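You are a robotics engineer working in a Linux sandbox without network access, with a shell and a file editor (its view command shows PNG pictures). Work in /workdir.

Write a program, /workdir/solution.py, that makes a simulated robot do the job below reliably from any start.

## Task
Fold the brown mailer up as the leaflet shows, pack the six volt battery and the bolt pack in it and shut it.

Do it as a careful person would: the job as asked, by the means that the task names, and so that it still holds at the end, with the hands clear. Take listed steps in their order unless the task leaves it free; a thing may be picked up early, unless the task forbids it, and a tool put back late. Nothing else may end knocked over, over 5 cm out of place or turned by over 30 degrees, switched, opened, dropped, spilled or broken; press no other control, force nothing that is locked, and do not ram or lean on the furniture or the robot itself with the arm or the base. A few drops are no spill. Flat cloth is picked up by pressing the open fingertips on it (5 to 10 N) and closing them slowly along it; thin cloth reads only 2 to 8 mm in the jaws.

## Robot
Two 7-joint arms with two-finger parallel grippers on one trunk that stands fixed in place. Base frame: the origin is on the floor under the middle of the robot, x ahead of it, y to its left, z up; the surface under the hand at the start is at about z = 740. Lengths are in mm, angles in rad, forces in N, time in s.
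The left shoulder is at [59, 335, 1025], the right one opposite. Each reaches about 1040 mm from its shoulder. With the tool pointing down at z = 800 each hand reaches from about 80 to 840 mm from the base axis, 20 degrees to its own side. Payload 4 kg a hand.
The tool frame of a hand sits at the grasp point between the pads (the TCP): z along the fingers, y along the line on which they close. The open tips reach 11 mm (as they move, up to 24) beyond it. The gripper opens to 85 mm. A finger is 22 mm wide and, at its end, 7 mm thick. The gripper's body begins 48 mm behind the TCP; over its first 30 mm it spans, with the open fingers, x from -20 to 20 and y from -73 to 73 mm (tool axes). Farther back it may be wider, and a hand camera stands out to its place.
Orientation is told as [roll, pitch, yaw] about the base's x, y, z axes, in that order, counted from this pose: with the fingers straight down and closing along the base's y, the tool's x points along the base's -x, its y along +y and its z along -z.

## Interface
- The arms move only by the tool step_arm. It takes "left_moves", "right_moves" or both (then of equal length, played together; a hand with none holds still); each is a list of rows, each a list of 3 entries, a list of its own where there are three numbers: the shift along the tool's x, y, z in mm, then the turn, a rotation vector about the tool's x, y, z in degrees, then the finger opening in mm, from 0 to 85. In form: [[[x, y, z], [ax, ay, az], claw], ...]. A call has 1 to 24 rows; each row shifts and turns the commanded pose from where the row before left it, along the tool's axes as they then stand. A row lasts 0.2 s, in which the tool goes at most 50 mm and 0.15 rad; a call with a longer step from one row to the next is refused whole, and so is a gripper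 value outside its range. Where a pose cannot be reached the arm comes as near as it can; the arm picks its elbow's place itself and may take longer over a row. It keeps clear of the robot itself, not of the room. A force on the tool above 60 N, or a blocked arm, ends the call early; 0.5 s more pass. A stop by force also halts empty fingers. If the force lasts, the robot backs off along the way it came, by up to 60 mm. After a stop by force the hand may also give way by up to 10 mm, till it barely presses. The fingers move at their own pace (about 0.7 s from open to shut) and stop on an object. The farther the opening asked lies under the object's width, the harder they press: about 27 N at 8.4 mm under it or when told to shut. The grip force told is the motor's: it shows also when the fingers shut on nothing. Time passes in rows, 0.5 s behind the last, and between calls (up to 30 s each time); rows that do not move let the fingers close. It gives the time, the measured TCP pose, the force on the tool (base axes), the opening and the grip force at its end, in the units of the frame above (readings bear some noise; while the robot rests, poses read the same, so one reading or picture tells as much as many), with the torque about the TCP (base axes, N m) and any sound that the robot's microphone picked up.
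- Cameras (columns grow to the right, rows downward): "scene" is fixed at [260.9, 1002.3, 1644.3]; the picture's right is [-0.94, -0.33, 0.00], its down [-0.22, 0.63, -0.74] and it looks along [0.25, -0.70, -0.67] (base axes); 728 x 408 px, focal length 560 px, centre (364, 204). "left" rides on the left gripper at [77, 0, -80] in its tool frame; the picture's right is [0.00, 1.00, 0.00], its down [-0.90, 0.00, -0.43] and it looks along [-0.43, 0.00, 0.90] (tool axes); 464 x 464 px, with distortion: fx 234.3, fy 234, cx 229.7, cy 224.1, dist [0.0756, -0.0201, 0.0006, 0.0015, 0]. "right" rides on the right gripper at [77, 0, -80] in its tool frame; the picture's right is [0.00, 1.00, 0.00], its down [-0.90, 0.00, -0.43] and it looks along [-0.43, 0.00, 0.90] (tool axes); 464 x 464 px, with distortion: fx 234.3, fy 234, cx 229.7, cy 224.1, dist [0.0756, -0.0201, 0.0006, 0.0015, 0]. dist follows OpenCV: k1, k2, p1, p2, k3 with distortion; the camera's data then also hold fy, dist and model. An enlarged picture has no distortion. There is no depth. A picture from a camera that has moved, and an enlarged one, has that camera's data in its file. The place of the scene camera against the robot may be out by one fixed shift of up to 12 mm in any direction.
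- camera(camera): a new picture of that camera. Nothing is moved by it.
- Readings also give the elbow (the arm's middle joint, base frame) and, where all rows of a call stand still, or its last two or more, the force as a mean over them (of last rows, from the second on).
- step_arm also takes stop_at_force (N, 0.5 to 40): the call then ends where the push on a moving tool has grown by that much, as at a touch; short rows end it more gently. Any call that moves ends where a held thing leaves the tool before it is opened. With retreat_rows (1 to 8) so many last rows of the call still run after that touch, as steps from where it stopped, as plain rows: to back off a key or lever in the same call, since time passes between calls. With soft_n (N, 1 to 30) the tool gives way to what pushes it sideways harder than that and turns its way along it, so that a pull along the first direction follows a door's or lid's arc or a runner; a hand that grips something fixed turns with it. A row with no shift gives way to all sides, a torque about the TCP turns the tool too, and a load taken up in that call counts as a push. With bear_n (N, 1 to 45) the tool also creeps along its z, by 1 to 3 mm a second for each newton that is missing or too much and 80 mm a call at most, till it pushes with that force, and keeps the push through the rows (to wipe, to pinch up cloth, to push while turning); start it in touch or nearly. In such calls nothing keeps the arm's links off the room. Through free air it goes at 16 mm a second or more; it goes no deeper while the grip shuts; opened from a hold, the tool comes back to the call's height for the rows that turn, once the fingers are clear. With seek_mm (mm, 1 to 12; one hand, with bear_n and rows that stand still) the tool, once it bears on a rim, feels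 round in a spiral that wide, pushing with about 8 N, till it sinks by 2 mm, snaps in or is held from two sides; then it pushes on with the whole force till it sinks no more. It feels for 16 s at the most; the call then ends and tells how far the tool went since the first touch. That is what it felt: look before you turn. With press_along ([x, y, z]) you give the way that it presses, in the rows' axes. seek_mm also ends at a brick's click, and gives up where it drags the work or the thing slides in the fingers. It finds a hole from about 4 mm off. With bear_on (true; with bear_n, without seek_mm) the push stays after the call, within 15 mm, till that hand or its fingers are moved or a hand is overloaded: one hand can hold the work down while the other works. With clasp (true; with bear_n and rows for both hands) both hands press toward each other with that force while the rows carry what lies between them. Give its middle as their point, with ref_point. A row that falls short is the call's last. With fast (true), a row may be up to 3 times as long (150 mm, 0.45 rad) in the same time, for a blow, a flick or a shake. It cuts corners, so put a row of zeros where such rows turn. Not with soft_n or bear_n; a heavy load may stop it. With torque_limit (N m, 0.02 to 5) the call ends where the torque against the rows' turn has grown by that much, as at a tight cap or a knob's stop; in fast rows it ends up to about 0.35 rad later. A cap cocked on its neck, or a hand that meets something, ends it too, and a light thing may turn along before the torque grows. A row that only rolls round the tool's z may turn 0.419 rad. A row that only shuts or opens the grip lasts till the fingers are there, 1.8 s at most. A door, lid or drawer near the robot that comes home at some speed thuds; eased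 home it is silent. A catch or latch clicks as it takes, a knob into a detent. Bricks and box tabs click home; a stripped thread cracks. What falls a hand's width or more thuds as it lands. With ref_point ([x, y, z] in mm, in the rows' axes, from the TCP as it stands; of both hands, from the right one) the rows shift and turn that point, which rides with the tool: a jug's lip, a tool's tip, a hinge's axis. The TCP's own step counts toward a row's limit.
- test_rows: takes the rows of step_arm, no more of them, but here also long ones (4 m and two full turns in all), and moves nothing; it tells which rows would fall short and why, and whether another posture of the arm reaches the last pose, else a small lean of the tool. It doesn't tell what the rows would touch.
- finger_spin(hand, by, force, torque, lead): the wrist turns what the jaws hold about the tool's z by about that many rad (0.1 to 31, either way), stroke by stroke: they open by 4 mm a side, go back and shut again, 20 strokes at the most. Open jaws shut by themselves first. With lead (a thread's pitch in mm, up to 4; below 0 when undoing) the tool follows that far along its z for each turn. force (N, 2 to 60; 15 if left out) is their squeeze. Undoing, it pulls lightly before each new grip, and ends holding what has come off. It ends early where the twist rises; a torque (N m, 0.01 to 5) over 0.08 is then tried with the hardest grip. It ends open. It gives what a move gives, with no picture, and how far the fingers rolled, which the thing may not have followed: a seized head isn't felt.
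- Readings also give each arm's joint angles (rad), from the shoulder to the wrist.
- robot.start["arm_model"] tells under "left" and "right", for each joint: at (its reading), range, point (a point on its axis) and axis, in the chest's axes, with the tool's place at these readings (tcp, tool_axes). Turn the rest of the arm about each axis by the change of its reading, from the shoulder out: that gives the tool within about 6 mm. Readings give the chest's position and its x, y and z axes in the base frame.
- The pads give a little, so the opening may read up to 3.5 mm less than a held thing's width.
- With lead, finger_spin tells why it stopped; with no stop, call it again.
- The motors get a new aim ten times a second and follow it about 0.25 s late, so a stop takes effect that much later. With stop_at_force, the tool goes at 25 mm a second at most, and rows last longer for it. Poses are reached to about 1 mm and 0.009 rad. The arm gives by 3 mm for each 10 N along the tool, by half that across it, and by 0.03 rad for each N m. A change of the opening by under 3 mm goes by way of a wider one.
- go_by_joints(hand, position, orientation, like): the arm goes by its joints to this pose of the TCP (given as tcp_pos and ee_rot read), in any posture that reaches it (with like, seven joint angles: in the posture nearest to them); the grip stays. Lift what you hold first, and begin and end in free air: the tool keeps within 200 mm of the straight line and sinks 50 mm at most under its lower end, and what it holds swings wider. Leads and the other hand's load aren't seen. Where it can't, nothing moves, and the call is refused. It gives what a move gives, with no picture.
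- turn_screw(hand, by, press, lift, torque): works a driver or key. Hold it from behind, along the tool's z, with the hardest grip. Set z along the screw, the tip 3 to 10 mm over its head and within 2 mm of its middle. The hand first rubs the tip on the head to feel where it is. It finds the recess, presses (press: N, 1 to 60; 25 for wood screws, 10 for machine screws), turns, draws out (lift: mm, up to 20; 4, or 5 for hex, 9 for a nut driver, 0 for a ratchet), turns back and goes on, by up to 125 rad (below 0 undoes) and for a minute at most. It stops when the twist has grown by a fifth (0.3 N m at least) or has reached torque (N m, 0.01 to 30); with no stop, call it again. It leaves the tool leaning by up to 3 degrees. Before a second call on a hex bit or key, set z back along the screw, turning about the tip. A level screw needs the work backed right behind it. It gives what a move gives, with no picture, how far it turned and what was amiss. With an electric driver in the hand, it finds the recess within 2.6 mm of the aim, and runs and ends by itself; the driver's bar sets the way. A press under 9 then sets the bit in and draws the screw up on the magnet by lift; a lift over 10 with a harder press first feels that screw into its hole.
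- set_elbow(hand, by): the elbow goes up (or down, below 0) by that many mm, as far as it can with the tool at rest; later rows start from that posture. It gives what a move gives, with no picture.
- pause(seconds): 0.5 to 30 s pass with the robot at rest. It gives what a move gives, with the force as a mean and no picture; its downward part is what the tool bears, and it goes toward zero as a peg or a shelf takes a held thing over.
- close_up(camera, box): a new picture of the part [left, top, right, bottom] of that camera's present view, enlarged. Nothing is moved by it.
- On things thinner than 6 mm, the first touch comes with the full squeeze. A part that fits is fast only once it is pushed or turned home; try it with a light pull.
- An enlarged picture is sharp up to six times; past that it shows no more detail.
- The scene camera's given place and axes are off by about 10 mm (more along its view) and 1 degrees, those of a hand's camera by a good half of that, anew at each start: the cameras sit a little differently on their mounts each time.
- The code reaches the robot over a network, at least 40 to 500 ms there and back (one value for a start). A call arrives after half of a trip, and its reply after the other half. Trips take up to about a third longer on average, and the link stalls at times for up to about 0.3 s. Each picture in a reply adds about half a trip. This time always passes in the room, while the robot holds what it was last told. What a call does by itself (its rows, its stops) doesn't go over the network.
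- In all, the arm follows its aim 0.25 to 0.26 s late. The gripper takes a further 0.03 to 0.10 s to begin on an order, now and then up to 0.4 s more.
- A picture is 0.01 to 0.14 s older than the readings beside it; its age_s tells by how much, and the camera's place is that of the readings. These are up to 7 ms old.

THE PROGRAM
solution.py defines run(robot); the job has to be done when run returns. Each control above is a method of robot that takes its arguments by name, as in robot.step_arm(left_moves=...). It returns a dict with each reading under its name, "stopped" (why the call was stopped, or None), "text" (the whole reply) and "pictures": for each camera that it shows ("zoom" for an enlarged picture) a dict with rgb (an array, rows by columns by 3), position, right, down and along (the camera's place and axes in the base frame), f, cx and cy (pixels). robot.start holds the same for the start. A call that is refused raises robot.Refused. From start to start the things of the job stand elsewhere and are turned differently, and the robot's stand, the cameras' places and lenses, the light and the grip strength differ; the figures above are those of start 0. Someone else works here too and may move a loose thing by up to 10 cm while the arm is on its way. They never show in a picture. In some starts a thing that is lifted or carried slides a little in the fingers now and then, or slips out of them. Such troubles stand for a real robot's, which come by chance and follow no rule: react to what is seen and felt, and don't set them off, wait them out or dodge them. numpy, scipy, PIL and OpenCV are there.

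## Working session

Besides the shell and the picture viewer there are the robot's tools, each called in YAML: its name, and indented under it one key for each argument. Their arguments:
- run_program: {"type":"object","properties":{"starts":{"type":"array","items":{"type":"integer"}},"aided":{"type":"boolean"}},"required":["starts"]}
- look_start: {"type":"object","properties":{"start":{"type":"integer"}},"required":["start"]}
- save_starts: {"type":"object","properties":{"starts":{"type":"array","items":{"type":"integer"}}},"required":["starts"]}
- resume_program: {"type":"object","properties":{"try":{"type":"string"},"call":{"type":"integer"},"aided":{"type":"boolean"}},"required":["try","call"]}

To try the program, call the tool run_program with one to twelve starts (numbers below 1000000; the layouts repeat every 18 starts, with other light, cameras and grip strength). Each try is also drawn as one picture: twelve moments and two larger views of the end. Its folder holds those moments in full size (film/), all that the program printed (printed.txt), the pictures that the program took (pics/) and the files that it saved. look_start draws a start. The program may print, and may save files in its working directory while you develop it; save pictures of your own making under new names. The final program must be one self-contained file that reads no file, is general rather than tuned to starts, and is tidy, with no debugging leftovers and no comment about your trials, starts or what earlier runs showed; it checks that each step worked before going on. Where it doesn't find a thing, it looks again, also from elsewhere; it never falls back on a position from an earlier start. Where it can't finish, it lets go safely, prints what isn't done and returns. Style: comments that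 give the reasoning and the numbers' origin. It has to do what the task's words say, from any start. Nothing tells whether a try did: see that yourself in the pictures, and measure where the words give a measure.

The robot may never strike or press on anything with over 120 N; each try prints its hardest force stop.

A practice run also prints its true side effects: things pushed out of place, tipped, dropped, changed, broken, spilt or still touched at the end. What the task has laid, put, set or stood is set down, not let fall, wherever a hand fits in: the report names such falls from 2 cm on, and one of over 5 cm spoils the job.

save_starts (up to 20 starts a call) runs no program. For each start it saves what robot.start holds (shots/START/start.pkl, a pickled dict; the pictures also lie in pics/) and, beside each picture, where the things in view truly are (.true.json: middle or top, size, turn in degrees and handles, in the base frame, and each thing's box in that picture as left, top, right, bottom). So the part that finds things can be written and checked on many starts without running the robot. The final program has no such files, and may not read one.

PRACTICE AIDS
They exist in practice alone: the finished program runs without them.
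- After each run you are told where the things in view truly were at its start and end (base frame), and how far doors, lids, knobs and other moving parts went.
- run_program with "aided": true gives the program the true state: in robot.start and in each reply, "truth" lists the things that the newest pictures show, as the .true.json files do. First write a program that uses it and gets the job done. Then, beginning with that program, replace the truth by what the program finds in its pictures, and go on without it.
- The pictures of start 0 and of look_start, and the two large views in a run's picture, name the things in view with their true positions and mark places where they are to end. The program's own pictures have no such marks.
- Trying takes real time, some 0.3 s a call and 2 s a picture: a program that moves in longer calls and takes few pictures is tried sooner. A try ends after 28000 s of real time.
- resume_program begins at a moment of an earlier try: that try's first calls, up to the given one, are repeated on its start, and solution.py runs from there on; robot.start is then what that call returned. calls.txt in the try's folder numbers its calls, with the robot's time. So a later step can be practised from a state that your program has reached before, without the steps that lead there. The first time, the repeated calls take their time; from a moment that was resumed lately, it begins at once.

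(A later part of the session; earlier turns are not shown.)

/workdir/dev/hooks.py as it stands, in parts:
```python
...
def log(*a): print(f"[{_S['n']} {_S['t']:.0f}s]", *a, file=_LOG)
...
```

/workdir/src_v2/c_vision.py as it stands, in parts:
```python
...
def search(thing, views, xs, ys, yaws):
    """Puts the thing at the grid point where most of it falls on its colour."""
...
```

```bash
cd /workdir; sed -n '/=== 3/,/=== 4/p' runs/041_start8/log.txt | cut -c1-200 | head -40; echo; sed -n '/=== 3/,/=== 5/p' runs/041_start6/log.txt | grep -B4 FAILED | cut -c1-200;  sed -n '/=== 0/,/=== 1/p' runs/041_start9/log.txt | cut -c1-200 | tail; grep edge runs/041_*/log.txt | grep -v lift_ | cut -c1-60
```

```text
[36 56s] === 3 folding the front wall
[37 58s]   . let_go l F[ 0.  -0.6  0.5] g85.1 tip[520.6 116.2 197.9] 
[38 59s]   . let_go r F[-0.7 -0.7 -0.6] g84.7 tip[-330.3  119.6  195.8] 
[39 61s]   . inspect l F[-0.8  0.5  0.1] g60.5 tip[264.6  18.7 240.6] r F[-0.7 -0.6  1. ] g60.1 tip[-253.9   58.4  240.3] 
[42 61s] look inspect mf0.000 c0.3 [535.3 -88.9  94.2] err[ 0.1 -0.8 -0.1] tilt0
[43 64s]   . slide l F[ 0.1 -0.9 -0.3] g0.0 tip[158.5 -71.5  88.7] r F[-0.6  0.7  0.7] g0.1 tip[-97.7 235.1  89.1] 
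[44 65s]   . slide l F[-0.6  0.7  0.3] g0.0 tip[158.8 -75.9   4.8] r F[0.5 0.6 0.7] g0.1 tip[-98.7 234.7   5.2] 
[45 68s]   . slide l F[-1.8  1.1  3.9] g0.0 tip[159.4 -75.6   0.1] r F[ 0.4 -0.5  4. ] g0.1 tip[-98.3 234.   -0. ] 
[46 73s]   . slide l F[0.7 0.1 0. ] g0.0 tip[245.8 261.9   0.2] r F[-1.2 -0.4  4.3] g0.1 tip[-103.2   94.     2.7] 
[47 74s]   . slide l F[0.8 2.1 3.8] g0.0 tip[223.7 283.7  -0.1] r F[-0.6 -1.3  3.1] g0.1 tip[-93.1  60.9   2.7] 
[48 76s]   . slide l F[ 0.3  0.1 -0.6] g0.0 tip[223.1 281.9 199.8] r F[1.3 0.3 0.2] g0.1 tip[-93.1  62.2 202.1] 
[49 77s]   . let_go l F[ 0.7 -1.3  0.3] g0.0 tip[152.9 -68.5 286.7] 
[50 81s]   . inspect l F[ 0.4 -1.5 -0.1] g60.0 tip[  40.5 -259.5  242. ] r F[ 0.5  0.  -0.5] g60.5 tip[ 37.8 260.  240.1] 
[53 81s] look inspect mf0.001 c0.9 [378.8  13.9 166.2] err[ 0.2 -0.4 -0.1] tilt0
[54 86s]   . slide l F[-1.2  0.1  0. ] g0.0 tip[158.8 -76.7  90.2] r F[-0.4  0.2  0.8] g0.0 tip[-95.  234.4  89.9] 
[55 88s]   . slide l F[-0.5 -0.8 -0.3] g0.0 tip[156.4 -74.8  27.3] r F[ 0.5 -0.7 -0.2] g0.0 tip[-98.4 234.5   5.1] 
[55 88s] FAILED folding the front wall Failed('a pose was out of reach') 
[56 89s]   . let_go l F[ 0.1 -0.3  0.3] g0.0 tip[156.2 -76.7 135.9] 
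[57 91s]   . let_go r F[-0.9  0.2 -0.5] g0.0 tip[-97.8 232.5 134.7] 
[58 92s]   . inspect l F[-0.7  0.6 -0.7] g60.1 tip[  99.8 -241.7  238.7] r F[ 0.3  0.7 -0.4] g60.6 tip[-23.3 263.8 240.1] 
[61 92s] look inspect mf0.001 c1.2 [378.9  13.9 166.2] err[ 0.3 -0.4 -0.1] tilt0 rw=-4/0 rt=-4/0
[62 95s]   . inspect l F[-0.3 -1.2 -0.2] g60.1 tip[ 101.1 -243.1  239.3] r F[0.3 0.4 1. ] g60.6 tip[-22.2 261.2 240.8] 
[65 95s] look inspect mf0.001 c0.2 [378.9  13.8 166.2] err[ 0.2 -0.5 -0.1] tilt0 rw=-4/0 rt=-4/0
[66 98s]   . slide l F[ 0.4 -0.6  1. ] g0.1 tip[162.7 -77.   90.4] r F[-0.2 -0.1  1.2] g0.0 tip[-99.5 235.   89.4] 
[67 99s]   . slide l F[ 0.6 -0.7 -0.6] g0.1 tip[157.3 -74.9  24.8] r F[-0.3  0.2 -0.4] g0.0 tip[-95.5 237.3   1.8] 
[67 99s] FAILED folding the front wall Failed('a pose was out of reach') 
[68 100s]   . let_go l F[-0.2 -0.3 -0.1] g0.1 tip[158.6 -74.6 136.6] 
[69 101s]   . let_go r F[ 0.  -0.9 -1.1] g0.0 tip[-96.4 235.2 138. ] 
[70 103s]   . inspect l F[ 0.  -0.5 -0.2] g60.5 tip[  98.9 -243.9  239. ] r F[0.4 0.1 0. ] g60.0 tip[-22.6 264.  241. ] 
[73 103s] look inspect mf0.001 c1.2 [378.8  13.9 166.2] err[ 0.2 -0.4 -0.1] tilt0 rw=-3/0 rt=-4/0
[74 106s]   . inspect l F[0.2 0.6 0.4] g60.5 tip[ 100.8 -243.3  240.6] r F[ 0.4 -0.6  0. ] g60.0 tip[-22.7 261.7 240. ] 
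[77 106s] look inspect mf0.001 c0.2 [378.8  13.8 166.2] err[ 0.1 -0.5 -0.1] tilt0 rw=-3/0 rt=-4/0
[78 108s]   . slide l F[-0.7  0.2 -0.5] g0.0 tip[159.2 -75.3  88. ] r F[ 0.1 -0.2  0.7] g0.0 tip[-96.8 236.1  89.5] 
[79 110s]   . slide l F[ 0.6 -0.2  1. ] g0.0 tip[155.7 -74.3  27.4] r F[ 1.  -0.7 -0.7] g0.0 tip[-96.6 237.    3.7] 
[79 110s] FAILED folding the front wall Failed('a pose was out of reach') 
[80 111s]   . let_go l F[-0.4  0.  -0.3] g0.0 tip[156.4 -76.2 135.8] 
[81 112s]   . let_go r F[ 0.7 -0.1 -0.3] g0.0 tip[-97.2 236.3 136.8] 
[82 114s]   . inspect l F[-0.3  0.2  0.2] g60.8 tip[ 102.5 -244.2  238.4] r F[ 0.2  0.1 -0.3] g61.0 tip[-25.  261.7 241.4] 
[85 114s] look inspect mf0.001 c1.2 [378.8  13.9 166.2] err[ 0.2 -0.4 -0.1] tilt0 rw=-4/0 rt=-4/0
[86 117s]   . inspect l F[0.2 0.2 0.1] g60.8 tip[ 100.3 -242.3  240.7] r F[-0.4  0.3  0.1] g61.0 tip[-22.4 261.4 239.7] 

[78 96s] look fold_front mf0.004 c0.3 [456.7  35.5 184.3] err[ 0.7 -0.4  0.1] tilt0 F=24/24
[79 102s]   . fold_front l F[-3.1  7.7 10.6] g0.0 tip[ 20.8 -17.4  30.9] 
[81 111s]   . fold_front l F[-0.6 -0.9 -0.3] g0.0 tip[ 20.4 -83.3  47.9] 
[82 112s]   . fold_front l F[ 0.4 -1.1  0.4] g0.0 tip[ 20.5 -82.5 137.5] r F[0.1 0.7 0. ] g0.1 tip[-0.6 29.1 81.5] 
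[82 112s] FAILED folding the front wall Failed('a pose was out of reach') 
--
[114 181s]   . fold_back r F[ 0.   0.  -0.2] g0.0 tip[-61.3 177.1  74.2] 
[115 182s] STOP let_go  in row 4 (left hand): the held thing left the tool; the commanded pose is now the 
[115 182s]   . let_go l F[-2.7  0.7 -6.5] g71.8 tip[-192.6   -0.5    5.4] 
[116 184s]   . let_go l F[ 0.1 -0.1 -0.4] g71.8 tip[-205.7    5.5  161.4] 
[116 184s] FAILED folding the back wall Failed('a pose was out of reach') 
[3 9s]   . survey l F[-0.1  1.   0.1] g85.1 tip[469.2 209.6 309.3] r F[ 0.5 -0.5 -0.4] g85.0 tip[ 469.7 -209.3  309.1] 
[6 13s]   . survey l F[-0.4  1.  -0.6] g85.1 tip[451.4 240.2 339.7] r F[0.  0.1 0.7] g85.0 tip[ 449.7 -240.5  340.3] 
[9 17s]   . survey l F[-0.1 -0.8 -0.2] g85.1 tip[449.8 259.4 369.2] r F[-0.9  0.9  0.7] g85.0 tip[ 450.3 -259.7  368.3] 
[12 17s] FAILED finding the things Failed('the flat mailer was not found') 
[15 28s]   . survey l F[-0.7 -0.3 -0.3] g85.1 tip[182.3 307.2 309.3] r F[-0.1 -0.5 -0.2] g85.0 tip[-135.8   32.3  308.6] 
[18 32s]   . survey l F[-0.8  0.6 -0.4] g85.1 tip[191.9 341.5 339.1] r F[ 0.3 -0.4  0.6] g85.0 tip[-171.4   28.1  339.4] 
[21 36s]   . survey l F[-0.2  1.2 -0.3] g85.1 tip[206.4 355.3 369.7] r F[ 0.7 -0.1 -1.1] g85.0 tip[-186.1   14.5  369.1] 
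[24 36s] survey [462.8 -54.2 275.5] err[0.2 0.7 0. ] tilt0
[24 36s] edge 755.0 [-1.8 -3.7 -8.4 -0.6  0.2 -0.4] [  0.2   5.4 -15.   -0.   -0.    0.3] [-2.8 -2.7 16.6  0.6  0.1  0. ]
[24 36s] === 1 putting the battery aside
runs/041_start1/log.txt:[12 31s] edge 775.0 [ 1.6 -1.  -0.8 
runs/041_start10/log.txt:[12 16s] edge 770.0 [ 0.3 -1.1 10.6
runs/041_start11/log.txt:[12 16s] edge 720.0 [-1.4 -1.8 -7.5
runs/041_start12/log.txt:[12 31s] edge 745.0 [-5.2 -1.8  3.2
runs/041_start4/log.txt:[12 33s] edge 720.0 [  0.2  -8.1 -11
runs/041_start6/log.txt:[12 16s] edge 725.0 [2.2 0.7 3.9 0.1
runs/041_start8/log.txt:[12 17s] edge 665.0 [ 5.3 -7.9  3.1 
runs/041_start9/log.txt:[24 36s] edge 755.0 [-1.8 -3.7 -8.4 
```

```bash
cd /workdir; cat > dev/lks.py <<'E'
import re,glob,sys
for d in sorted(glob.glob('runs/%s_*'%sys.argv[1])):
    seq=[];B=None
    for l in open(d+'/log.txt'):
        if 'look lock_side' in l: B=re.search(r'F=\S+ B=\S+',l).group(0); seq=[]
        m=re.search(r'\|T [lr]t=(\S+) [lr]i=(\S+)',l)
        if m: seq.append('%.0f/%.0f'%tuple(map(float,m.groups())))
        if 'click' in l and 'TEXT' in l: seq.append('CLICK')
        if ' bear ' in l and m and re.search(r' g0\.',l): print(d[9:],re.search(r'bear (.)',l).group(1),B,' '.join(seq[-10:]))
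E
python3 dev/lks.py 041; python3 dev/lks.py 040 | cut -c1-32; grep -A5 "right_back" runs/041_start1/log.txt | cut -c1-150 | head -12
```

```text
start1 l F=91/90 B=85/84 93/71 82/86 74/98 71/109 61/118 62/118 66/93 49/65 49/65 49/68
start1 l F=91/90 B=83/82 70/96 69/99 72/102 72/109 61/118 62/118 68/94 48/66 49/66 48/69
start1 l F=92/90 B=82/81 70/96 70/99 70/104 69/111 61/119 61/118 66/95 47/66 49/66 48/69
start1 l F=91/90 B=81/81 69/96 69/100 68/104 69/111 61/118 62/118 65/94 47/66 48/66 48/69
start1 l F=91/90 B=82/81 69/102 69/105 69/104 69/111 61/118 62/118 67/95 47/66 48/66 47/69
start10 l F=90/90 B=85/87 95/68 77/93 70/108 73/107 61/118 62/118 67/93 51/65 51/65 50/68
start10 l F=90/89 B=83/84 74/96 73/97 71/104 71/109 61/118 61/118 69/93 49/65 49/65 49/69
start10 l F=90/89 B=82/83 72/97 70/105 71/102 76/104 66/114 66/114 69/91 49/65 49/65 49/68
start10 l F=90/90 B=81/82 72/93 71/99 69/108 71/109 61/118 62/118 68/93 49/65 50/65 48/69
start10 l F=90/90 B=81/82 72/97 72/101 72/101 73/107 66/114 66/114 70/92 49/65 50/65 48/68
start11 l F=90/90 B=86/87 91/72 80/88 74/98 74/106 68/112 68/112 69/110 69/110 69/110 69/110
start11 l F=90/90 B=86/86 73/96 70/104 69/110 69/110 63/116 64/116 69/91 51/64 51/64 48/70
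start11 l F=90/89 B=84/84 73/100 71/104 69/109 73/107 62/117 62/117 70/93 49/65 50/65 49/68
start11 l F=90/90 B=83/83 73/93 75/96 70/104 73/107 64/116 65/115 70/92 49/64 50/64 48/69
start11 l F=90/90 B=82/82 74/97 71/103 69/110 72/108 61/119 61/118 66/93 49/65 49/65 51/66
start12 l F=90/90 B=86/87 73/96 69/104 72/101 69/110 67/113 67/113 69/110 69/110 69/110 69/110
start12 l F=90/90 B=86/86 76/93 69/104 71/102 73/107 66/114 66/114 70/107 70/107 70/107 70/107
start12 l F=90/90 B=85/85 74/95 74/96 72/101 78/102 68/112 68/112 70/108 70/108 70/108 70/108
start12 l F=90/90 B=85/85 74/93 72/96 71/103 74/106 63/116 64/116 69/93 49/65 51/66 49/69
start12 l F=90/90 B=83/84 73/97 69/104 69/104 78/103 64/116 64/116 69/92 49/65 49/65 49/68
start4 l F=91/90 B=87/86 71/104 CLICK 80/100 80/100 80/101 80/101 80/99 80/99 80/99 94/86
start4 r F=92/90 B=85/86 81/87 74/99 CLICK 80/100 80/101 80/101 80/100 80/100 80/100 94/86
start6 l F=90/90 B=86/87 82/86 76/96 69/110 70/110 71/109 76/103 76/103 77/103 CLICK 91/89
start6 r F=89/90 B=86 88/77 81/88 69/110 70/110 71/109 77/102 77/102 78/102 CLICK 94/86
start9 l F=92/90 B=87/87 72/102 72/101 72/108 73/107 73/107 77/102 78/102 78/102 CLICK 91/89
start9 r F=91/90 B=87 72/101 72/101 69/110 69/111 71/109 76/103 76/103 77/102 CLICK 92/89
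start0 l F=90/90 B=85/85 81/87 7
start0 l F=90/90 B=85/85 69/110 
start0 r F=90/90 B=89 75/96 70/1
start2 l F=90/90 B=83/84 69/104 
start2 r F=90/90 B=89/88 70/109 
start3 l F=90/90 B=84/85 78/102 
start3 r F=87/88 B=85 70/108 70/
start5 l F=92/90 B=88/88 80/88 7
start5 l F=91/90 B=86/86 73/100 
start5 l F=91/90 B=86/85 69/109 
start5 r F=88/90 B=85 69/109 69/
start7 l F=91/90 B=87/87 86/80 7
start7 l F=90/90 B=86/87 76/93 7
start7 l F=90/90 B=86/86 73/100 
start7 r F=89/90 B=86 70/105 80/
[188 365s]   . right_back_wall l F[-0.5  0.4 -0.2] g0.0 tip[-121.9  123.3  141.2] 
[189 367s]   . right_back_wall l F[-0.3  0.   0. ] g0.0 tip[-119.    57.5  139.8] 
[190 369s]   . right_back_wall l F[-0.8 -0.5  0.5] g0.0 tip[-200.4    0.2  149.4] 
[191 370s]   . raise_side l F[ 0.1 -0.2  0.3] g0.0 tip[-254.9    0.1   14.5] 
[192 372s]   . raise_side r F[-0.2  0.9  0.2] g2.9 tip[ 61.4 -55.1  39.7] 
[193 372s]   . raise_side l F[1.3 0.2 0.7] g0.0 tip[-212.2    0.    14.5] 
[194 373s]   . raise_side l F[ 0.3  0.7 -0.4] g0.0 tip[-209.     0.3   38.7] r F[ 0.4 -1.  -0.1] g2.9 tip[ 55.7 -54.8  33. ] 
[195 375s]   . bear r F[-1.3 -2.5  8.9] g2.9 tip[ 54.5 -54.5  32.9] 
```

```bash
cd /workdir && ls && wc -l src/*.py && cat dev/mk.sh && cat dev/x.py
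```

```text
__pycache__
dev
pics
runs
shots
solution.py
src
src_v1
src_v2
start0
tmp
  107 src/a_geo.py
  144 src/b_arms.py
  263 src/c_vision.py
  111 src/d_poses.py
  685 src/e_job.py
 1310 total
#!/bin/bash
# usage: [X=dev/x.py] mk.sh [LAST]   dev build;  mk.sh final
cd /workdir
if [ "$1" = final ]; then cat src/[0a-e]_*.py > solution.py; else
(cat src/[0a-e]_*.py dev/hooks.py; echo "LAST=${1:-99}"; [ -n "$X" ] && cat $X) > solution.py; fi; python3 -m py_compile solution.py; python3 -m pyflakes solution.py 2>/dev/null | head -5
traced('shut', lambda: ['lid','tuck',('wing',-1),('wing',1),'front','back'])
traced('lock_side', lambda h: [(n,h) for n in ('top','inner','outer')])
```

```bash
cd /workdir && cat src/e_job.py
```

```text
# ----------------------------------------------------------------------------
# The job. Each step begins and ends with free hands, skips what is done already
# and raises Failed if its result is not seen, felt or heard, so it can be repeated.
# ----------------------------------------------------------------------------

class Job(Arms):
    def __init__(self, robot):
        super().__init__(robot)
        # The mounting errors as the robot's description gives them, with room to spare.
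        self.cameras = {h: Camera(NAME[h], vec(8, 8, 8, 0.6, 0.6, 0.6)) for h in NAME}
        self.cameras["scene"] = Camera("scene", vec(12, 12, 15, 1.2, 1.2, 1.2))
        self.scene = View(self.cameras["scene"], robot.start["pictures"]["scene"])
        self.mailer = Mailer()
        self.items = {LEFT: Thing("battery", "green", (97, 49, 24)),
                      RIGHT: Thing("bolt pack", "yellow", (66, 40, 18))}
        self.cells = self.free = self.far_edge = None
        self.locked = set()

    def at(self, pose, side=1):
        return self.mailer.frame.pose(pose, side)

    def work(self, hand, *way, **options):
        """Takes a hand through poses at its own end of the mailer."""
        return self.go(hand, *[self.at(pose, hand) for pose in way], **options)

    def rise(self, hand, by, opening=None):
        self.go(hand, shifted(self.aim[hand], by * Z, opening))

    def press(self, hand, pose, newtons):
        """Comes down on the card at a pose that just touches it, and bears on it."""
        self.go(hand, shifted(pose, 25 * Z), shifted(pose, 2 * Z))
        self.bear(hand, newtons, rows=7)

    def pinch(self, hand, way, thickness):
        """Brings the open fingers round some card and shuts them on it."""
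        if self.work(hand, *way, stop_at_force=8):
            raise Failed("the fingers met something on their way")
        if not 0.45 * thickness < self.grip(hand, 0) < thickness + 4:
            raise Failed("the fingers missed the card")

    def let_go(self, hand):
        """Frees a hand and draws it back along its fingers, then up over the walls."""
        if self.carrying == hand:
            self.put_back(hand)
        self.settle(hand)
        if self.aim[hand][2] == 0 and self.gap(hand) > 1.2:
            self.grip(hand, min(85, self.gap(hand) + 32))
            self.settle(hand)
        if self.tip(hand)[2] < TABLE + 190 or np.linalg.norm((self.tip(hand) - self.mailer.frame.origin)[:2]) < 170:
            clear = backed(self.aim[hand], 90)
            self.go(hand, clear, shifted(clear, max(0, TABLE + 160 - clear[0][2]) * Z))

    # ---- looking ----

    def viewpoint(self, hand, ahead, out, up, lean):
        tip = self.mailer.frame.origin + vec(ahead, -hand * out, up)
        return tip_at(tip, rot(X, hand * lean) @ DOWN, 60)

    def watch(self, hand):
        self.travel({hand: self.viewpoint(hand, *VIEWPOINTS[0])})

    def hand_view(self, hand):
        name = NAME[hand]
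        return View(self.cameras[hand], self.robot.camera(camera=name)["pictures"][name])

    def scene_view(self, points, margin):
        pixels = self.scene.project(points)[0]
        box = np.clip([pixels.min(axis=0) - margin, pixels.max(axis=0) + margin], 0, self.scene.size)
        picture = self.robot.close_up(camera="scene", box=box.astype(int).ravel().tolist())["pictures"]["zoom"]
        return View(self.cameras["scene"], picture)

    def views(self, thing):
        corners = np.vstack(thing.solids(thing.state))
        return [self.hand_view(h) for h in NAME] + [self.scene_view(corners, 20)]

    def look(self, *doubts):
        """Updates the mailer from new pictures. A doubt maps creases to the angles they may have."""
        mailer, state, known = self.mailer, self.mailer.state, dict(self.mailer.state)
        spread = dict.fromkeys(PANELS, 3) | {crease: 12 for doubt in doubts for crease in doubt}
        spread |= {(name, h): 0.5 for name in SIDE for h in self.locked}
        spread |= {"x": 10, "y": 10, "yaw": 5, "base": 0.01}
        views = self.views(mailer)
        for moved in (False, True):
            if moved:
                near = np.arange(-130, 131, 8)
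                search(mailer, views, state["x"] + near, state["y"] + near, state["yaw"] + np.arange(-48, 49, 6))
            for doubt in doubts:
                # A flap that is hidden keeps its expected angle: each degree off costs 8 pixels.
                guesses = [{}] + [dict(zip(doubt, angles)) for angles in product(*doubt.values())]
                state.update(max(guesses, key=lambda guess: support(mailer, views, state | guess)
                                 - 8 * sum(abs(angle - state[crease]) for crease, angle in guess.items())))
            fit(mailer, views, spread)
            if misfit(mailer, views) < 0.02:
                return state
            state.update(known)
        raise Failed("the mailer does not look as expected")

    def all_doubts(self):
        doubts = [{"front": range(0, 120, 10)}, {"back": range(0, 120, 10)}, LID_DOUBT]
        for h in NAME:
            if self.mailer.state["wing", h] < 75 or self.mailer.state["lid"] < 15:
                doubts.append({("wing", h): FLAP_ANGLES})
            if h not in self.locked:
                doubts += [side_doubt(h)] + [{(ear, h): FLAP_ANGLES} for ear in EAR_WAYS]
        return doubts

    def inspect(self, *doubts, first=VIEWPOINTS[0]):
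        """Lets go and looks, if need be from other places too."""
        for h in NAME:
            self.let_go(h)
        for place in (first, *VIEWPOINTS):
            self.travel({h: self.viewpoint(h, *place) for h in NAME})
            try:
                return self.look(*doubts)
            except Failed:
                doubts = self.all_doubts()
        raise Failed("the mailer was not found again")

    def survey(self):
        """Finds everything, and with the flat blank as a target the cameras' mounting errors.

        Pictures from opposite sides tell a camera's error from the blank's place."""
        blank, views = self.mailer, []
        for h in NAME:
            self.repose(h, (vec(450, -h * 260, 1120), DOWN))
        for x, y, z, yaw in ((470, 210, 1060, 180), (450, 240, 1090, 90), (450, 260, 1120, 0)):
            self.travel({h: (vec(x, -h * y, z), rot(Z, -h * yaw) @ DOWN, 85) for h in NAME})
            views += [self.hand_view(h) for h in NAME]
        views.append(self.scene_view(prism(rectangle(200, 800, -300, 300), TABLE, TABLE), 0))
        search(blank, views[-3:], range(250, 780, 16), range(-300, 301, 16), range(0, 360, 10))
        spread = {"x": 30, "y": 30, "yaw": 20}
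        fit(blank, views, spread, gates=(24, 16, 12, 10))
        fit(blank, views, spread, list(self.cameras.values()))
        if max(misfit(blank, [view], 0) for view in views[:-1]) > 0.04 or misfit(blank, views) > 0.02:
            raise Failed("the flat mailer was not found")
        for item in self.items.values():
            search(item, views[-3:], range(180, 800, 10), range(-600, 601, 10), range(0, 180, 30))
            fit(item, views[-3:], spread)
        self.map_table(views)

    def map_table(self, views):
        """Notes the free table and the foot of the leaflet's stand."""
        self.cells = np.moveaxis(np.mgrid[100:900:5, -640:640:5, TABLE:TABLE + 1][..., 0], 0, 2)
        free = np.any([view.sample(view.table | np.any(list(view.mask.values()), axis=0), self.cells)
                       for view in views], axis=0)
        # Closing takes out the dark rims and labels of the things themselves.
        self.free = cv2.morphologyEx(np.uint8(free), cv2.MORPH_CLOSE, np.ones((3, 3), np.uint8)) > 0
        for item in self.items.values():
            self.free |= np.linalg.norm(self.cells - item.frame.origin, axis=2) < 60
        x, middle = self.cells[:, 0, 0], self.free[:, abs(self.cells[0, :, 1]) < 300].mean(axis=1)
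        near_edge = x[np.argmax(middle > 0.8)]
        self.far_edge = x[np.argmax((middle < 0.85) & (x > near_edge + 300) | (x == x[-1]))]

    # ---- the two things to pack ----

    def grasp_pose(self, hand, lean):
        """Across the item's width, the tips 6 over the table and so clear of the flat card."""
        frame = self.items[hand].frame
        yaw = -hand * (-hand * frame.yaw % 180)
        return tip_at(frame.origin + 6 * Z, rot(Z, yaw) @ rot(Y, -lean) @ DOWN, self.items[hand].size[1])

    def find(self, hand):
        """Looks for the hand's item round its last place, then over the whole table."""
        item, near = self.items[hand], np.arange(-120, 121, 8)
        item.state.update(z=0, pitch=0)
        xs, ys = item.state["x"] + near, item.state["y"] + near
        views = [self.hand_view(hand)]
        for high in ((450, 300), (450, 120), None):
            search(item, views, xs, ys, range(0, 180, 20))
            unsure = fit(item, views, {"x": 20, "y": 20, "yaw": 20})
            if misfit(item, views) < 0.1 and max(unsure.values()) < 4:
                return
            if high:
                self.rise(hand, max(0, 1020 - self.aim[hand][0][2]))
                self.travel({hand: (vec(high[0], -hand * high[1], 1100), DOWN, 85)})
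                views = self.views(item)
                xs, ys = range(180, 800, 10), range(-600, 601, 10)
        raise Failed(f"the {item.name} was not found")

    def holds(self, hand):
        return abs(self.gap(hand) - self.items[hand].size[1]) < 7

    def pick(self, hand, lean):
        item = self.items[hand]
        for attempt in range(6):
            hover = backed(self.grasp_pose(hand, lean), 55, 85)
            self.travel({hand: shifted(hover, 70 * Z)})
            self.go(hand, hover)
            self.find(hand)
            grasp = self.grasp_pose(hand, lean)
            if np.linalg.norm(backed(grasp, 55)[0] - self.aim[hand][0]) > 15:
                continue
            self.travel({hand: backed(grasp, 38, item.size[1] + 28)})
            if not self.go(hand, backed(grasp, 0, item.size[1] + 28), stop_at_force=8):
                self.grip(hand, 0)
                if self.holds(hand):
                    self.carrying = hand
                    return
                self.grip(hand, 85)
            self.rise(hand, 60)
        raise Failed(f"the {item.name} could not be gripped")

    def set_down(self, hand):
        """Lowers the item, if it is still held, until it bears on something, and opens."""
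        item, tip = self.items[hand], self.tip(hand)
        if self.holds(hand):
            self.go(hand, shifted(self.aim[hand], (TABLE + 4 - tip[2]) * Z), stop_at_force=3)
        self.carrying = None
        self.grip(hand, item.size[1] + 12)
        item.state.update(x=tip[0], y=tip[1])

    def over_box(self, point):
        return self.locked and np.all(abs(self.mailer.frame.local(point)[:2]) < (170, 110))

    def put_back(self, hand):
        """Sets down what the hand carries, beside the box rather than on it."""
        if self.holds(hand) and self.over_box(self.tip(hand)):
            self.rise(hand, max(0, TABLE + 100 - self.tip(hand)[2]))
            self.work(hand, carried(self.items[hand], (240, -10, 100)), carried(self.items[hand], (240, -10, 25)))
        self.set_down(hand)

    def parking_place(self, hand):
        """The nearest free spot beyond the 251 that the blank sweeps as it turns."""
        room = cv2.distanceTransform(np.uint8(self.free), cv2.DIST_L2, 5) * 5
        spots = self.cells[(room > 75) & (-hand * self.cells[..., 1] > 420) & (self.cells[..., 0] < 620)]
        spots = spots[np.linalg.norm(spots - self.mailer.frame.point(44 * Y), axis=1) > 325]
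        if not len(spots):
            raise Failed(f"no room to put the {self.items[hand].name} aside")
        return spots[np.linalg.norm(spots - self.items[hand].frame.origin, axis=1).argmin()]

    def put_aside(self, hand):
        """Carries an item just over the card to where the folding doesn't reach."""
        item, spot = self.items[hand], self.parking_place(hand)
        if np.linalg.norm(spot - item.frame.origin) < 30:
            return
        self.pick(hand, 0)
        self.rise(hand, 10)
        self.travel({hand: shifted(tip_at(spot + 16 * Z, rot(Z, -hand * 20) @ DOWN, item.size[1]), 0, 0)})
        self.set_down(hand)
        self.rise(hand, 90, 85)
        self.find(hand)
        if np.linalg.norm(spot - item.frame.origin) > 30:
            raise Failed(f"the {item.name} is not where it was put")

    # ---- placing the mailer ----

    def lay(self, goal):
        """Brings the mailer to a frame, unless it is near enough."""
        for attempt in range(6):
            frame = self.mailer.frame
            if abs(wrap(goal.yaw - frame.yaw)) < 8 and np.linalg.norm(goal.origin - frame.origin) < 25:
                return
            if self.mailer.state["front"] > 60:
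                self.drag(goal)
            elif self.mailer.state["front"] < 8:
                self.slide(goal)
            else:
                return
            self.inspect()
        raise Failed("the mailer could not be turned")

    def lay_across(self):
        """With the front wall to the left, each hand meets one long wall from its own side."""
        self.lay(Frame(min(480, self.far_edge - 275), 44, 180))

    def lay_facing(self):
        """With the front wall to the robot, each hand has one end of the box."""
        self.lay(Frame(min(470, self.far_edge - 240), 0, -90))

    def slide(self, goal):
        """Slides the flat blank round toward a frame, as far as one stroke goes.

        Card slips under a fingertip as easily as on the table, so it is caged by two opposite
        notches. It turns about the middle of its enclosing circle, 44 behind that of the base."""
        frame = self.mailer.frame
        need, end = wrap(goal.yaw - frame.yaw), goal.point(44 * Y)
        shift = end - frame.point(44 * Y)
        # The line between the hands stays within 55 degrees of the shoulders'.
        strokes = []
        for pair in NOTCH_PAIRS:
            right, left = sorted(pair, key=lambda notch: frame.point(notch[0])[1])
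            line = frame.R @ (left[0] - right[0])
            slant = np.degrees(np.arctan2(-line[0], line[1]))
            if abs(slant) < 55:
                turn = np.clip(need, -55 - slant, 55 - slant)
                strokes.append((abs(turn) - abs(slant) / 100, turn, {LEFT: left, RIGHT: right}))
        _, turn, notches = max(strokes, key=lambda stroke: stroke[0])

        def tips(clear):
            return {h: frame.point(corner + clear * way) for h, (corner, way) in notches.items()}

        R = {h: rot(Z, -h * 20) @ DOWN for h in NAME}
        self.travel({h: tip_at(p + 90 * Z, R[h]) for h, p in tips(19).items()})
        self.move({h: [tip_at(p + 4 * Z, R[h])] for h, p in tips(19).items()})
        self.move({h: [self.aim[h]] for h in NAME}, still=8, bear_n=2.5)
        # A tip's corners reach 13.3 from its middle.
        ways = {}
        for h, p in tips(13).items():
            caged = vec(*p[:2], self.aim[h][0][2])
< truncated lines 302-395 >
...    if self.gap(LEFT) < 1.2:
            raise Failed("the blank slipped out of the fingers")
        self.go(RIGHT, self.at(tip_at((-45, 200, 70), under)))
        self.go(LEFT, tipped(50, 20), tipped(35, 1))
        self.grip(LEFT, 45)
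        # The far inner wall is the only flat card that the folding lid never sweeps.
        self.go(LEFT, backed(self.aim[LEFT], 60),
                *[self.at(tip_at(p, pinch, 72)) for p in ((-60, -90, 130), (-202, 0, 130), (-202, 0, 40))])
        self.press(LEFT, self.at(tip_at((-202, 0, 3), pinch, 72)), 35)
        fold((35, 165, 85), (50, 150, 85), (65, 120, 80), (80, 90, 75), (90, 57, 70), (105, 57, 65),
             (120, 57, 65), (135, 57, 65), step=25)
        # From here on the push itself keeps the base flat, so it can be seen how far it has slid.
        state.update(back=125, front=75)
        self.look({"back": range(80, 150, 5)})
        fold(*[(angle, 57, 65) for angle in (140, 147, 153, 158)])
        state.update(back=150)
        self.look({"back": range(120, 160, 5)})
        self.pause(25)
        fold(*[(angle, 57, 70) for angle in range(140, 69, -10)])
        self.go(RIGHT, shifted(self.aim[RIGHT], self.mailer.frame.R @ vec(0, 100, 30)))
        state.update(back=85)
        if self.inspect({"back": range(0, 120, 5)})["back"] < 70:
            raise Failed("the back wall does not stay up")

    # ---- ears and sides ----

    def fold_ears(self, hand):
        state = self.mailer.state
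        ears = [ear for ear in EAR_WAYS if state[ear, hand] < 60]
        if not ears:
            return
        self.lay_facing()
        self.hold(-hand)
        for ear in ears:
            turn, z, leans = EAR_WAYS[ear]
            way = [behind_flap(vec(90, 54 * turn, z), turn, angle, 35, rot(X, front) @ rot(Y, out) @ UPRIGHT)
                   for angle, out, front in leans]
            # The finger comes in wide of the ear's end, which swings out with ear and wall.
            wide = turn * Y * max(5, 50 * sin(-state[ear, hand]) + 45 * cos(state[ear.split()[0]]) - 10)
            self.work(hand, shifted(backed(way[0], 110), wide), shifted(way[0], wide))
            self.work(hand, *way, step=20)
            self.pause(8)
            middle = vec(35, 0, way[-1][0][2] + 5)
            self.work(hand, (middle, way[-1][1], 0), (middle + vec(0, -20, 110), UPRIGHT, 0))
            state[ear, hand] = 92
        self.watch(hand)
        self.inspect(*[{(ear, hand): FLAP_ANGLES} for ear in ears])
        if min(state[ear, hand] for ear in ears) < 60:
            raise Failed("an ear does not stay in")

    def right_back_wall(self, hand):
        """Pushes the lid upright by its wing; folding the ears has tipped it back."""
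        behind = 90 + 140 / np.tan(np.radians(self.mailer.state["back"]))
        self.work(hand, *[tip_at(p, FROM_SIDE) for p in ((185, 0, 150), (185, behind, 140), (120, behind, 140))])
        self.work(hand, tip_at((120, 58, 140), FROM_SIDE), step=15)
        self.work(hand, *[tip_at(p, FROM_SIDE) for p in ((120, 80, 140), (200, 80, 140), (200, 0, 150))])

    def raise_side(self, hand):
        """The other hand tips the box until a finger fits under the side, which is then stood up."""
        frame, state, held, crease = self.mailer.frame, self.mailer.state, self.aim[-hand], vec(93.3, 0, 1.5)
        # Once the side is bent at its top, only the outer wall (68 long) gives a hold.
        radius = 120 if state["top", hand] + state["inner", hand] < 30 else 58
        self.work(hand, *[tip_at(p, FROM_SIDE) for p in ((215, 0, 170), (265, 0, 60), (255, 0, 14))])
        self.go(-hand, turned(held, frame.point(-94 * hand * X), frame.R @ Y, -11 * hand))
        self.work(hand, tip_at((92 + radius, 0, 14), FROM_SIDE))
        self.move({hand: [self.at(behind_wall(crease, -X, 22, radius, FROM_SIDE), hand)], -hand: [held]})
        self.bear(-hand, 12)
        state["outer", hand] = 20
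        if self.look({("outer", hand): range(0, 40, 4)})["outer", hand] < 8:
            raise Failed("the finger did not get under the side")
        self.work(hand, *[behind_wall(crease, -X, a, radius, FROM_SIDE) for a in (35, 50, 65, 80)],
                  *[behind_inner_wall(a, 50) for a in range(0, 111, 15)], step=20)
        self.work(hand, behind_inner_wall(75, 55), behind_inner_wall(45, 55), tip_at((170, 0, 120), FROM_SIDE))
        state.update({("outer", hand): 48, ("top", hand): 45, ("inner", hand): 5})

    def lock_side(self, hand):
        """Rolls the inner wall over the ears between open fingers and pushes its tabs into their slots."""
        self.work(hand, shifted(astride_side(60), 85 * X), still=2)
        if self.look(side_doubt(hand))["outer", hand] < 30:
            raise Failed("the side does not stand up")
        self.work(hand, astride_side(60), step=20)
        self.bear(-hand, 28)
        self.work(hand, *[astride_side(a) for a in range(75, 151, 15)], step=20)
        self.mailer.state.update({(name, hand): 90 for name in SIDE})
        for opening, z in ((26, 18), (22, 21), (18, 25), (14, 28)):
            pinch = tip_at((95 - opening / 2, -5, z), UPRIGHT, opening)
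            self.work(hand, pinch)
        # Shutting fingers would whisk the tabs past the slots. Rocked about the outer pad's
        # upper end instead, they slide them there slowly enough to drop in.
        self.work(hand, *[shifted(turned(pinch, vec(95, 0, 64), Y, -a), -a / 4 * Z) for a in range(13)])
        self.work(hand, tip_at((90, -5, 28), UPRIGHT), still=2)
        # The pinch slips before the tabs click; that takes a push on the top.
        self.work(hand, tip_at((90, -5, 16), UPRIGHT), step=6)
        self.grip(hand, 40)
        self.work(hand, tip_at((90, 0, 100), UPRIGHT, 40))
        self.work(hand, tip_at((89, 0, 90), UPRIGHT), tip_at((89, 0, 76), UPRIGHT))
        self.bear(hand, 20, rows=6, stay=False)

    def fold_side(self, hand):
        state = self.mailer.state
        self.fold_ears(hand)
        self.lay_facing()
        self.hold(-hand)
        if state["back"] < 85 and state["outer", hand] < 35:
            self.right_back_wall(hand)
        if state["outer", hand] < 35:
            self.raise_side(hand)
        self.lock_side(hand)
        self.inspect(side_doubt(hand))
        if not self.clicks or state["outer", hand] < 80:
            raise Failed("the tabs did not click home")
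        self.clicks = 0
        self.locked.add(hand)
        state.update({(name, hand): 90 for name in SIDE})

    # ---- packing ----

    def slip(self, hand):
        """How far the held item sits toward the lid from the fingers' middle, and how it has tipped."""
        item, tip, frame = self.items[hand], self.tip(hand), self.mailer.frame
        item.state.update(x=tip[0], y=tip[1], z=tip[2] - TABLE - 6, yaw=frame.yaw + 90, pitch=0)
        fit(item, [self.hand_view(hand)], {"x": 10, "y": 1, "z": 3, "pitch": 8}, gates=(30, 20, 14, 10, 7, 5, 4, 3))
        return frame.local(item.frame.origin)[1] - frame.local(tip)[1], item.state["pitch"]

    def lies_inside(self, hand):
        """Whether the item is seen on the box's floor, clear of the tuck flap and the wings."""
        # From here, over the lid, the camera looks down the inside of the front wall.
        self.work(hand, tip_at((25, -25, 260), UPRIGHT, 85), tip_at((25, 40, 260), UPRIGHT, 85))
        views = [self.hand_view(hand)]
        self.watch(hand)
        self.look()
        item, frame = self.items[hand], self.mailer.frame
        item.state.update(z=3, pitch=0)
        search(item, views, frame.xyt[0] + np.arange(-32, 33, 4), frame.xyt[1] + np.arange(-64, 65, 4), range(0, 180, 15))
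        fit(item, views, {"x": 10, "y": 10, "yaw": 10})
        corners = frame.local(item.solids(item.state)[0])
        return misfit(item, views) < 0.35 and corners[:, 1].min() > -49.5 and abs(corners[:, 0]).max() < 78

    def pack(self, hand):
        """Lays an item across the box, against the back wall so that the tuck flap has room.

        The hand leans away from the lid and from the near side wall."""
        item = self.items[hand]
        x, lean = {LEFT: (25, 5), RIGHT: (42, 14)}[hand]
        if self.over_box(item.frame.origin) and self.lies_inside(hand):
            return
        self.lay_facing()
        self.pick(hand, PACK_LEAN)
        self.rise(hand, 12)
        self.travel({hand: self.at(carried(item, (215, 0, 18)), hand)})
        self.work(hand, carried(item, (200, -10, 100)))
        self.look()
        off, pitch = self.slip(hand)
        if abs(off) > 15 or abs(pitch) > 10:
            raise Failed(f"the {item.name} has slid in the fingers")
        y, z = 1 - off, 9 + sin(lean) * item.size[1] / 2
        self.work(hand, *[carried(item, p, lean) for p in ((x, y - 10, 100), (x, y, 88))])
        self.work(hand, *[carried(item, p, lean) for p in ((x, y, z + 12), (x, y + 7, z + 6), (x, y + 7, z - 4))],
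                  stop_at_force=3)
        if self.tip(hand)[2] - TABLE > z + 10 or not self.holds(hand):
            raise Failed(f"the {item.name} did not reach the floor of the box")
        self.carrying = None
        self.grip(hand, item.size[1] + 8)
        self.settle(hand)
        self.go(hand, backed(self.aim[hand], 130))
        if not self.lies_inside(hand):
            raise Failed(f"the {item.name} does not lie well in the box")

    # ---- the lid ----

    def fold_wing(self, hand):
        state = self.mailer.state
        if state["wing", hand] > 75:
            return
        way = [behind_flap(vec(82, y, 115), 1, angle, 38, rot(X, front) @ rot(Y, out) @ UPRIGHT)
               for angle, out, front, y in WING_WAY]
        self.lay_facing()
        self.hold(-hand, 30)
        self.bear(-hand, 20)
        self.work(hand, (vec(215, 0, 170), way[0][1], 0), backed(way[0], 70), way[0])
        self.work(hand, *way, step=20)
        self.pause(4)
        self.work(hand, (vec(25, 20, way[-1][0][2] + 5), way[-1][1], 0), (vec(20, -50, 220), UPRIGHT, 0))
        state["wing", hand] = 92
        self.watch(hand)
        if self.inspect({("wing", hand): FLAP_ANGLES})["wing", hand] < 75:
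            raise Failed("the wing does not stay in")

    def lower_lid(self):
        """Bends the tuck flap by its end, lowers the lid with it and hands both to the left hand.

        The pinch ends at 96 degrees, where its inner finger meets the wing."""
        state = self.mailer.state
        self.travel({RIGHT: self.at(shifted(tuck_pinch(state["lid"], state["tuck"], 40), 110 * X))})
        self.look({crease: np.arange(-10, 11, 5) + state[crease] for crease in ("lid", "tuck")})
        start = vec(state["lid"], state["tuck"])
        self.work(RIGHT, shifted(tuck_pinch(*start, 40), 35 * X))
        self.pinch(RIGHT, [tuck_pinch(*start, 40)], 3)
        self.work(RIGHT, *[tuck_pinch(*angles) for angles in np.linspace(start, (50, 96), 20)])
        state.update(lid=50, tuck=94)
        self.look({"lid": range(30, 70, 5)})
        self.travel({LEFT: self.at(shifted(astride_lid(50, 94, 16), 110 * Z), LEFT)})
        self.work(LEFT, astride_lid(50, 94, 16))
        self.work(LEFT, astride_lid(50, 94))
        self.grip(RIGHT, 14)
        self.go(RIGHT, backed(self.aim[RIGHT], 60), shifted(backed(self.aim[RIGHT], 130, 0), 50 * Z))

    def tuck_in(self):
        """Squeezes the flap on until its edge is inside the front wall, and lowers the lid behind it.

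        With a lid of 105 and a flap of 61 that takes 107 degrees. The push is more than
        the box's friction on the table, so the right hand holds it down."""
        self.travel({RIGHT: self.at(shifted(ON_RIM, vec(90, 0, 90)))})
        self.look({"lid": range(40, 70, 5), "tuck": range(60, 110, 10)})
        self.press(RIGHT, self.at(ON_RIM), 25)
        self.look()
        self.work(LEFT, astride_lid(50, 102))
        self.work(LEFT, astride_lid(50, 116), still=2)
        for lid in range(53, 69, 3):
            self.work(LEFT, astride_lid(lid, 116))
        self.mailer.state.update(lid=68, tuck=105)

    def tucked(self):
        """Outside the box the flap springs out far, so its edge tells."""
        _, y, z = on_tuck(self.mailer.state["lid"], self.mailer.state["tuck"], 61)
        return y > -68 and z < 68

    def shut(self):
        state, opening = self.mailer.state, astride_lid(50, 116)[2]
        if state["lid"] < 20:
            self.lay_facing()
        if self.tucked():
            self.travel({LEFT: self.at(shifted(closing_lid(state["lid"], opening), 70 * Z), LEFT)})
        else:
            self.lower_lid()
            self.tuck_in()
        for lid in np.linspace(min(state["lid"], 88), 90, 6):
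            self.work(LEFT, closing_lid(lid, opening), step=8)
        self.bear(LEFT, 8, rows=6)
        # Held down for a while, the lid's crease loses some of its spring.
        self.pause(20)
        self.rise(LEFT, 8)
        self.pause(5)
        state.update(lid=90, tuck=90)
        # Only from low down does a lid that stands ajar show over the side walls.
        if self.inspect(LID_DOUBT, first=LOW_VIEWPOINT)["lid"] < 84:
            raise Failed("the lid does not stay shut")

    def steps(self):
        return [("finding the things", self.survey),
                ("putting the battery aside", lambda: self.put_aside(LEFT)),
                ("putting the bolt pack aside", lambda: self.put_aside(RIGHT)),
                ("folding the front wall", self.fold_front),
                ("folding the back wall", self.fold_back),
                ("folding the right ears", lambda: self.fold_ears(RIGHT)),
                ("folding the left ears", lambda: self.fold_ears(LEFT)),
                ("locking the left side", lambda: self.fold_side(LEFT)),
                ("locking the right side", lambda: self.fold_side(RIGHT)),
                ("packing the battery", lambda: self.pack(LEFT)),
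                ("packing the bolt pack", lambda: self.pack(RIGHT)),
                ("folding the left wing", lambda: self.fold_wing(LEFT)),
                ("folding the right wing", lambda: self.fold_wing(RIGHT)),
                ("shutting the lid", self.shut)]

    def recover(self):
        """After a failed step: frees the hands and finds out how the mailer is now."""
        try:
            if self.free is not None:
                self.inspect(*self.all_doubts())
        except (Failed, self.robot.Refused) as why:
            print(f"while letting go: {why}")

    def complete(self, name, step):
        for attempt in range(5):
            try:
                step()
                return True
            except (Failed, self.robot.Refused) as why:
                print(f"{name}: {why}")
                self.recover()
        return False


def run(robot):
    job = Job(robot)
    steps = job.steps()
    for done, (name, step) in enumerate(steps):
        if not job.complete(name, step):
            print("Not done: " + ", ".join(name for name, _ in steps[done:]) + ".")
            return
    print("The mailer is folded, packed and shut.")
```

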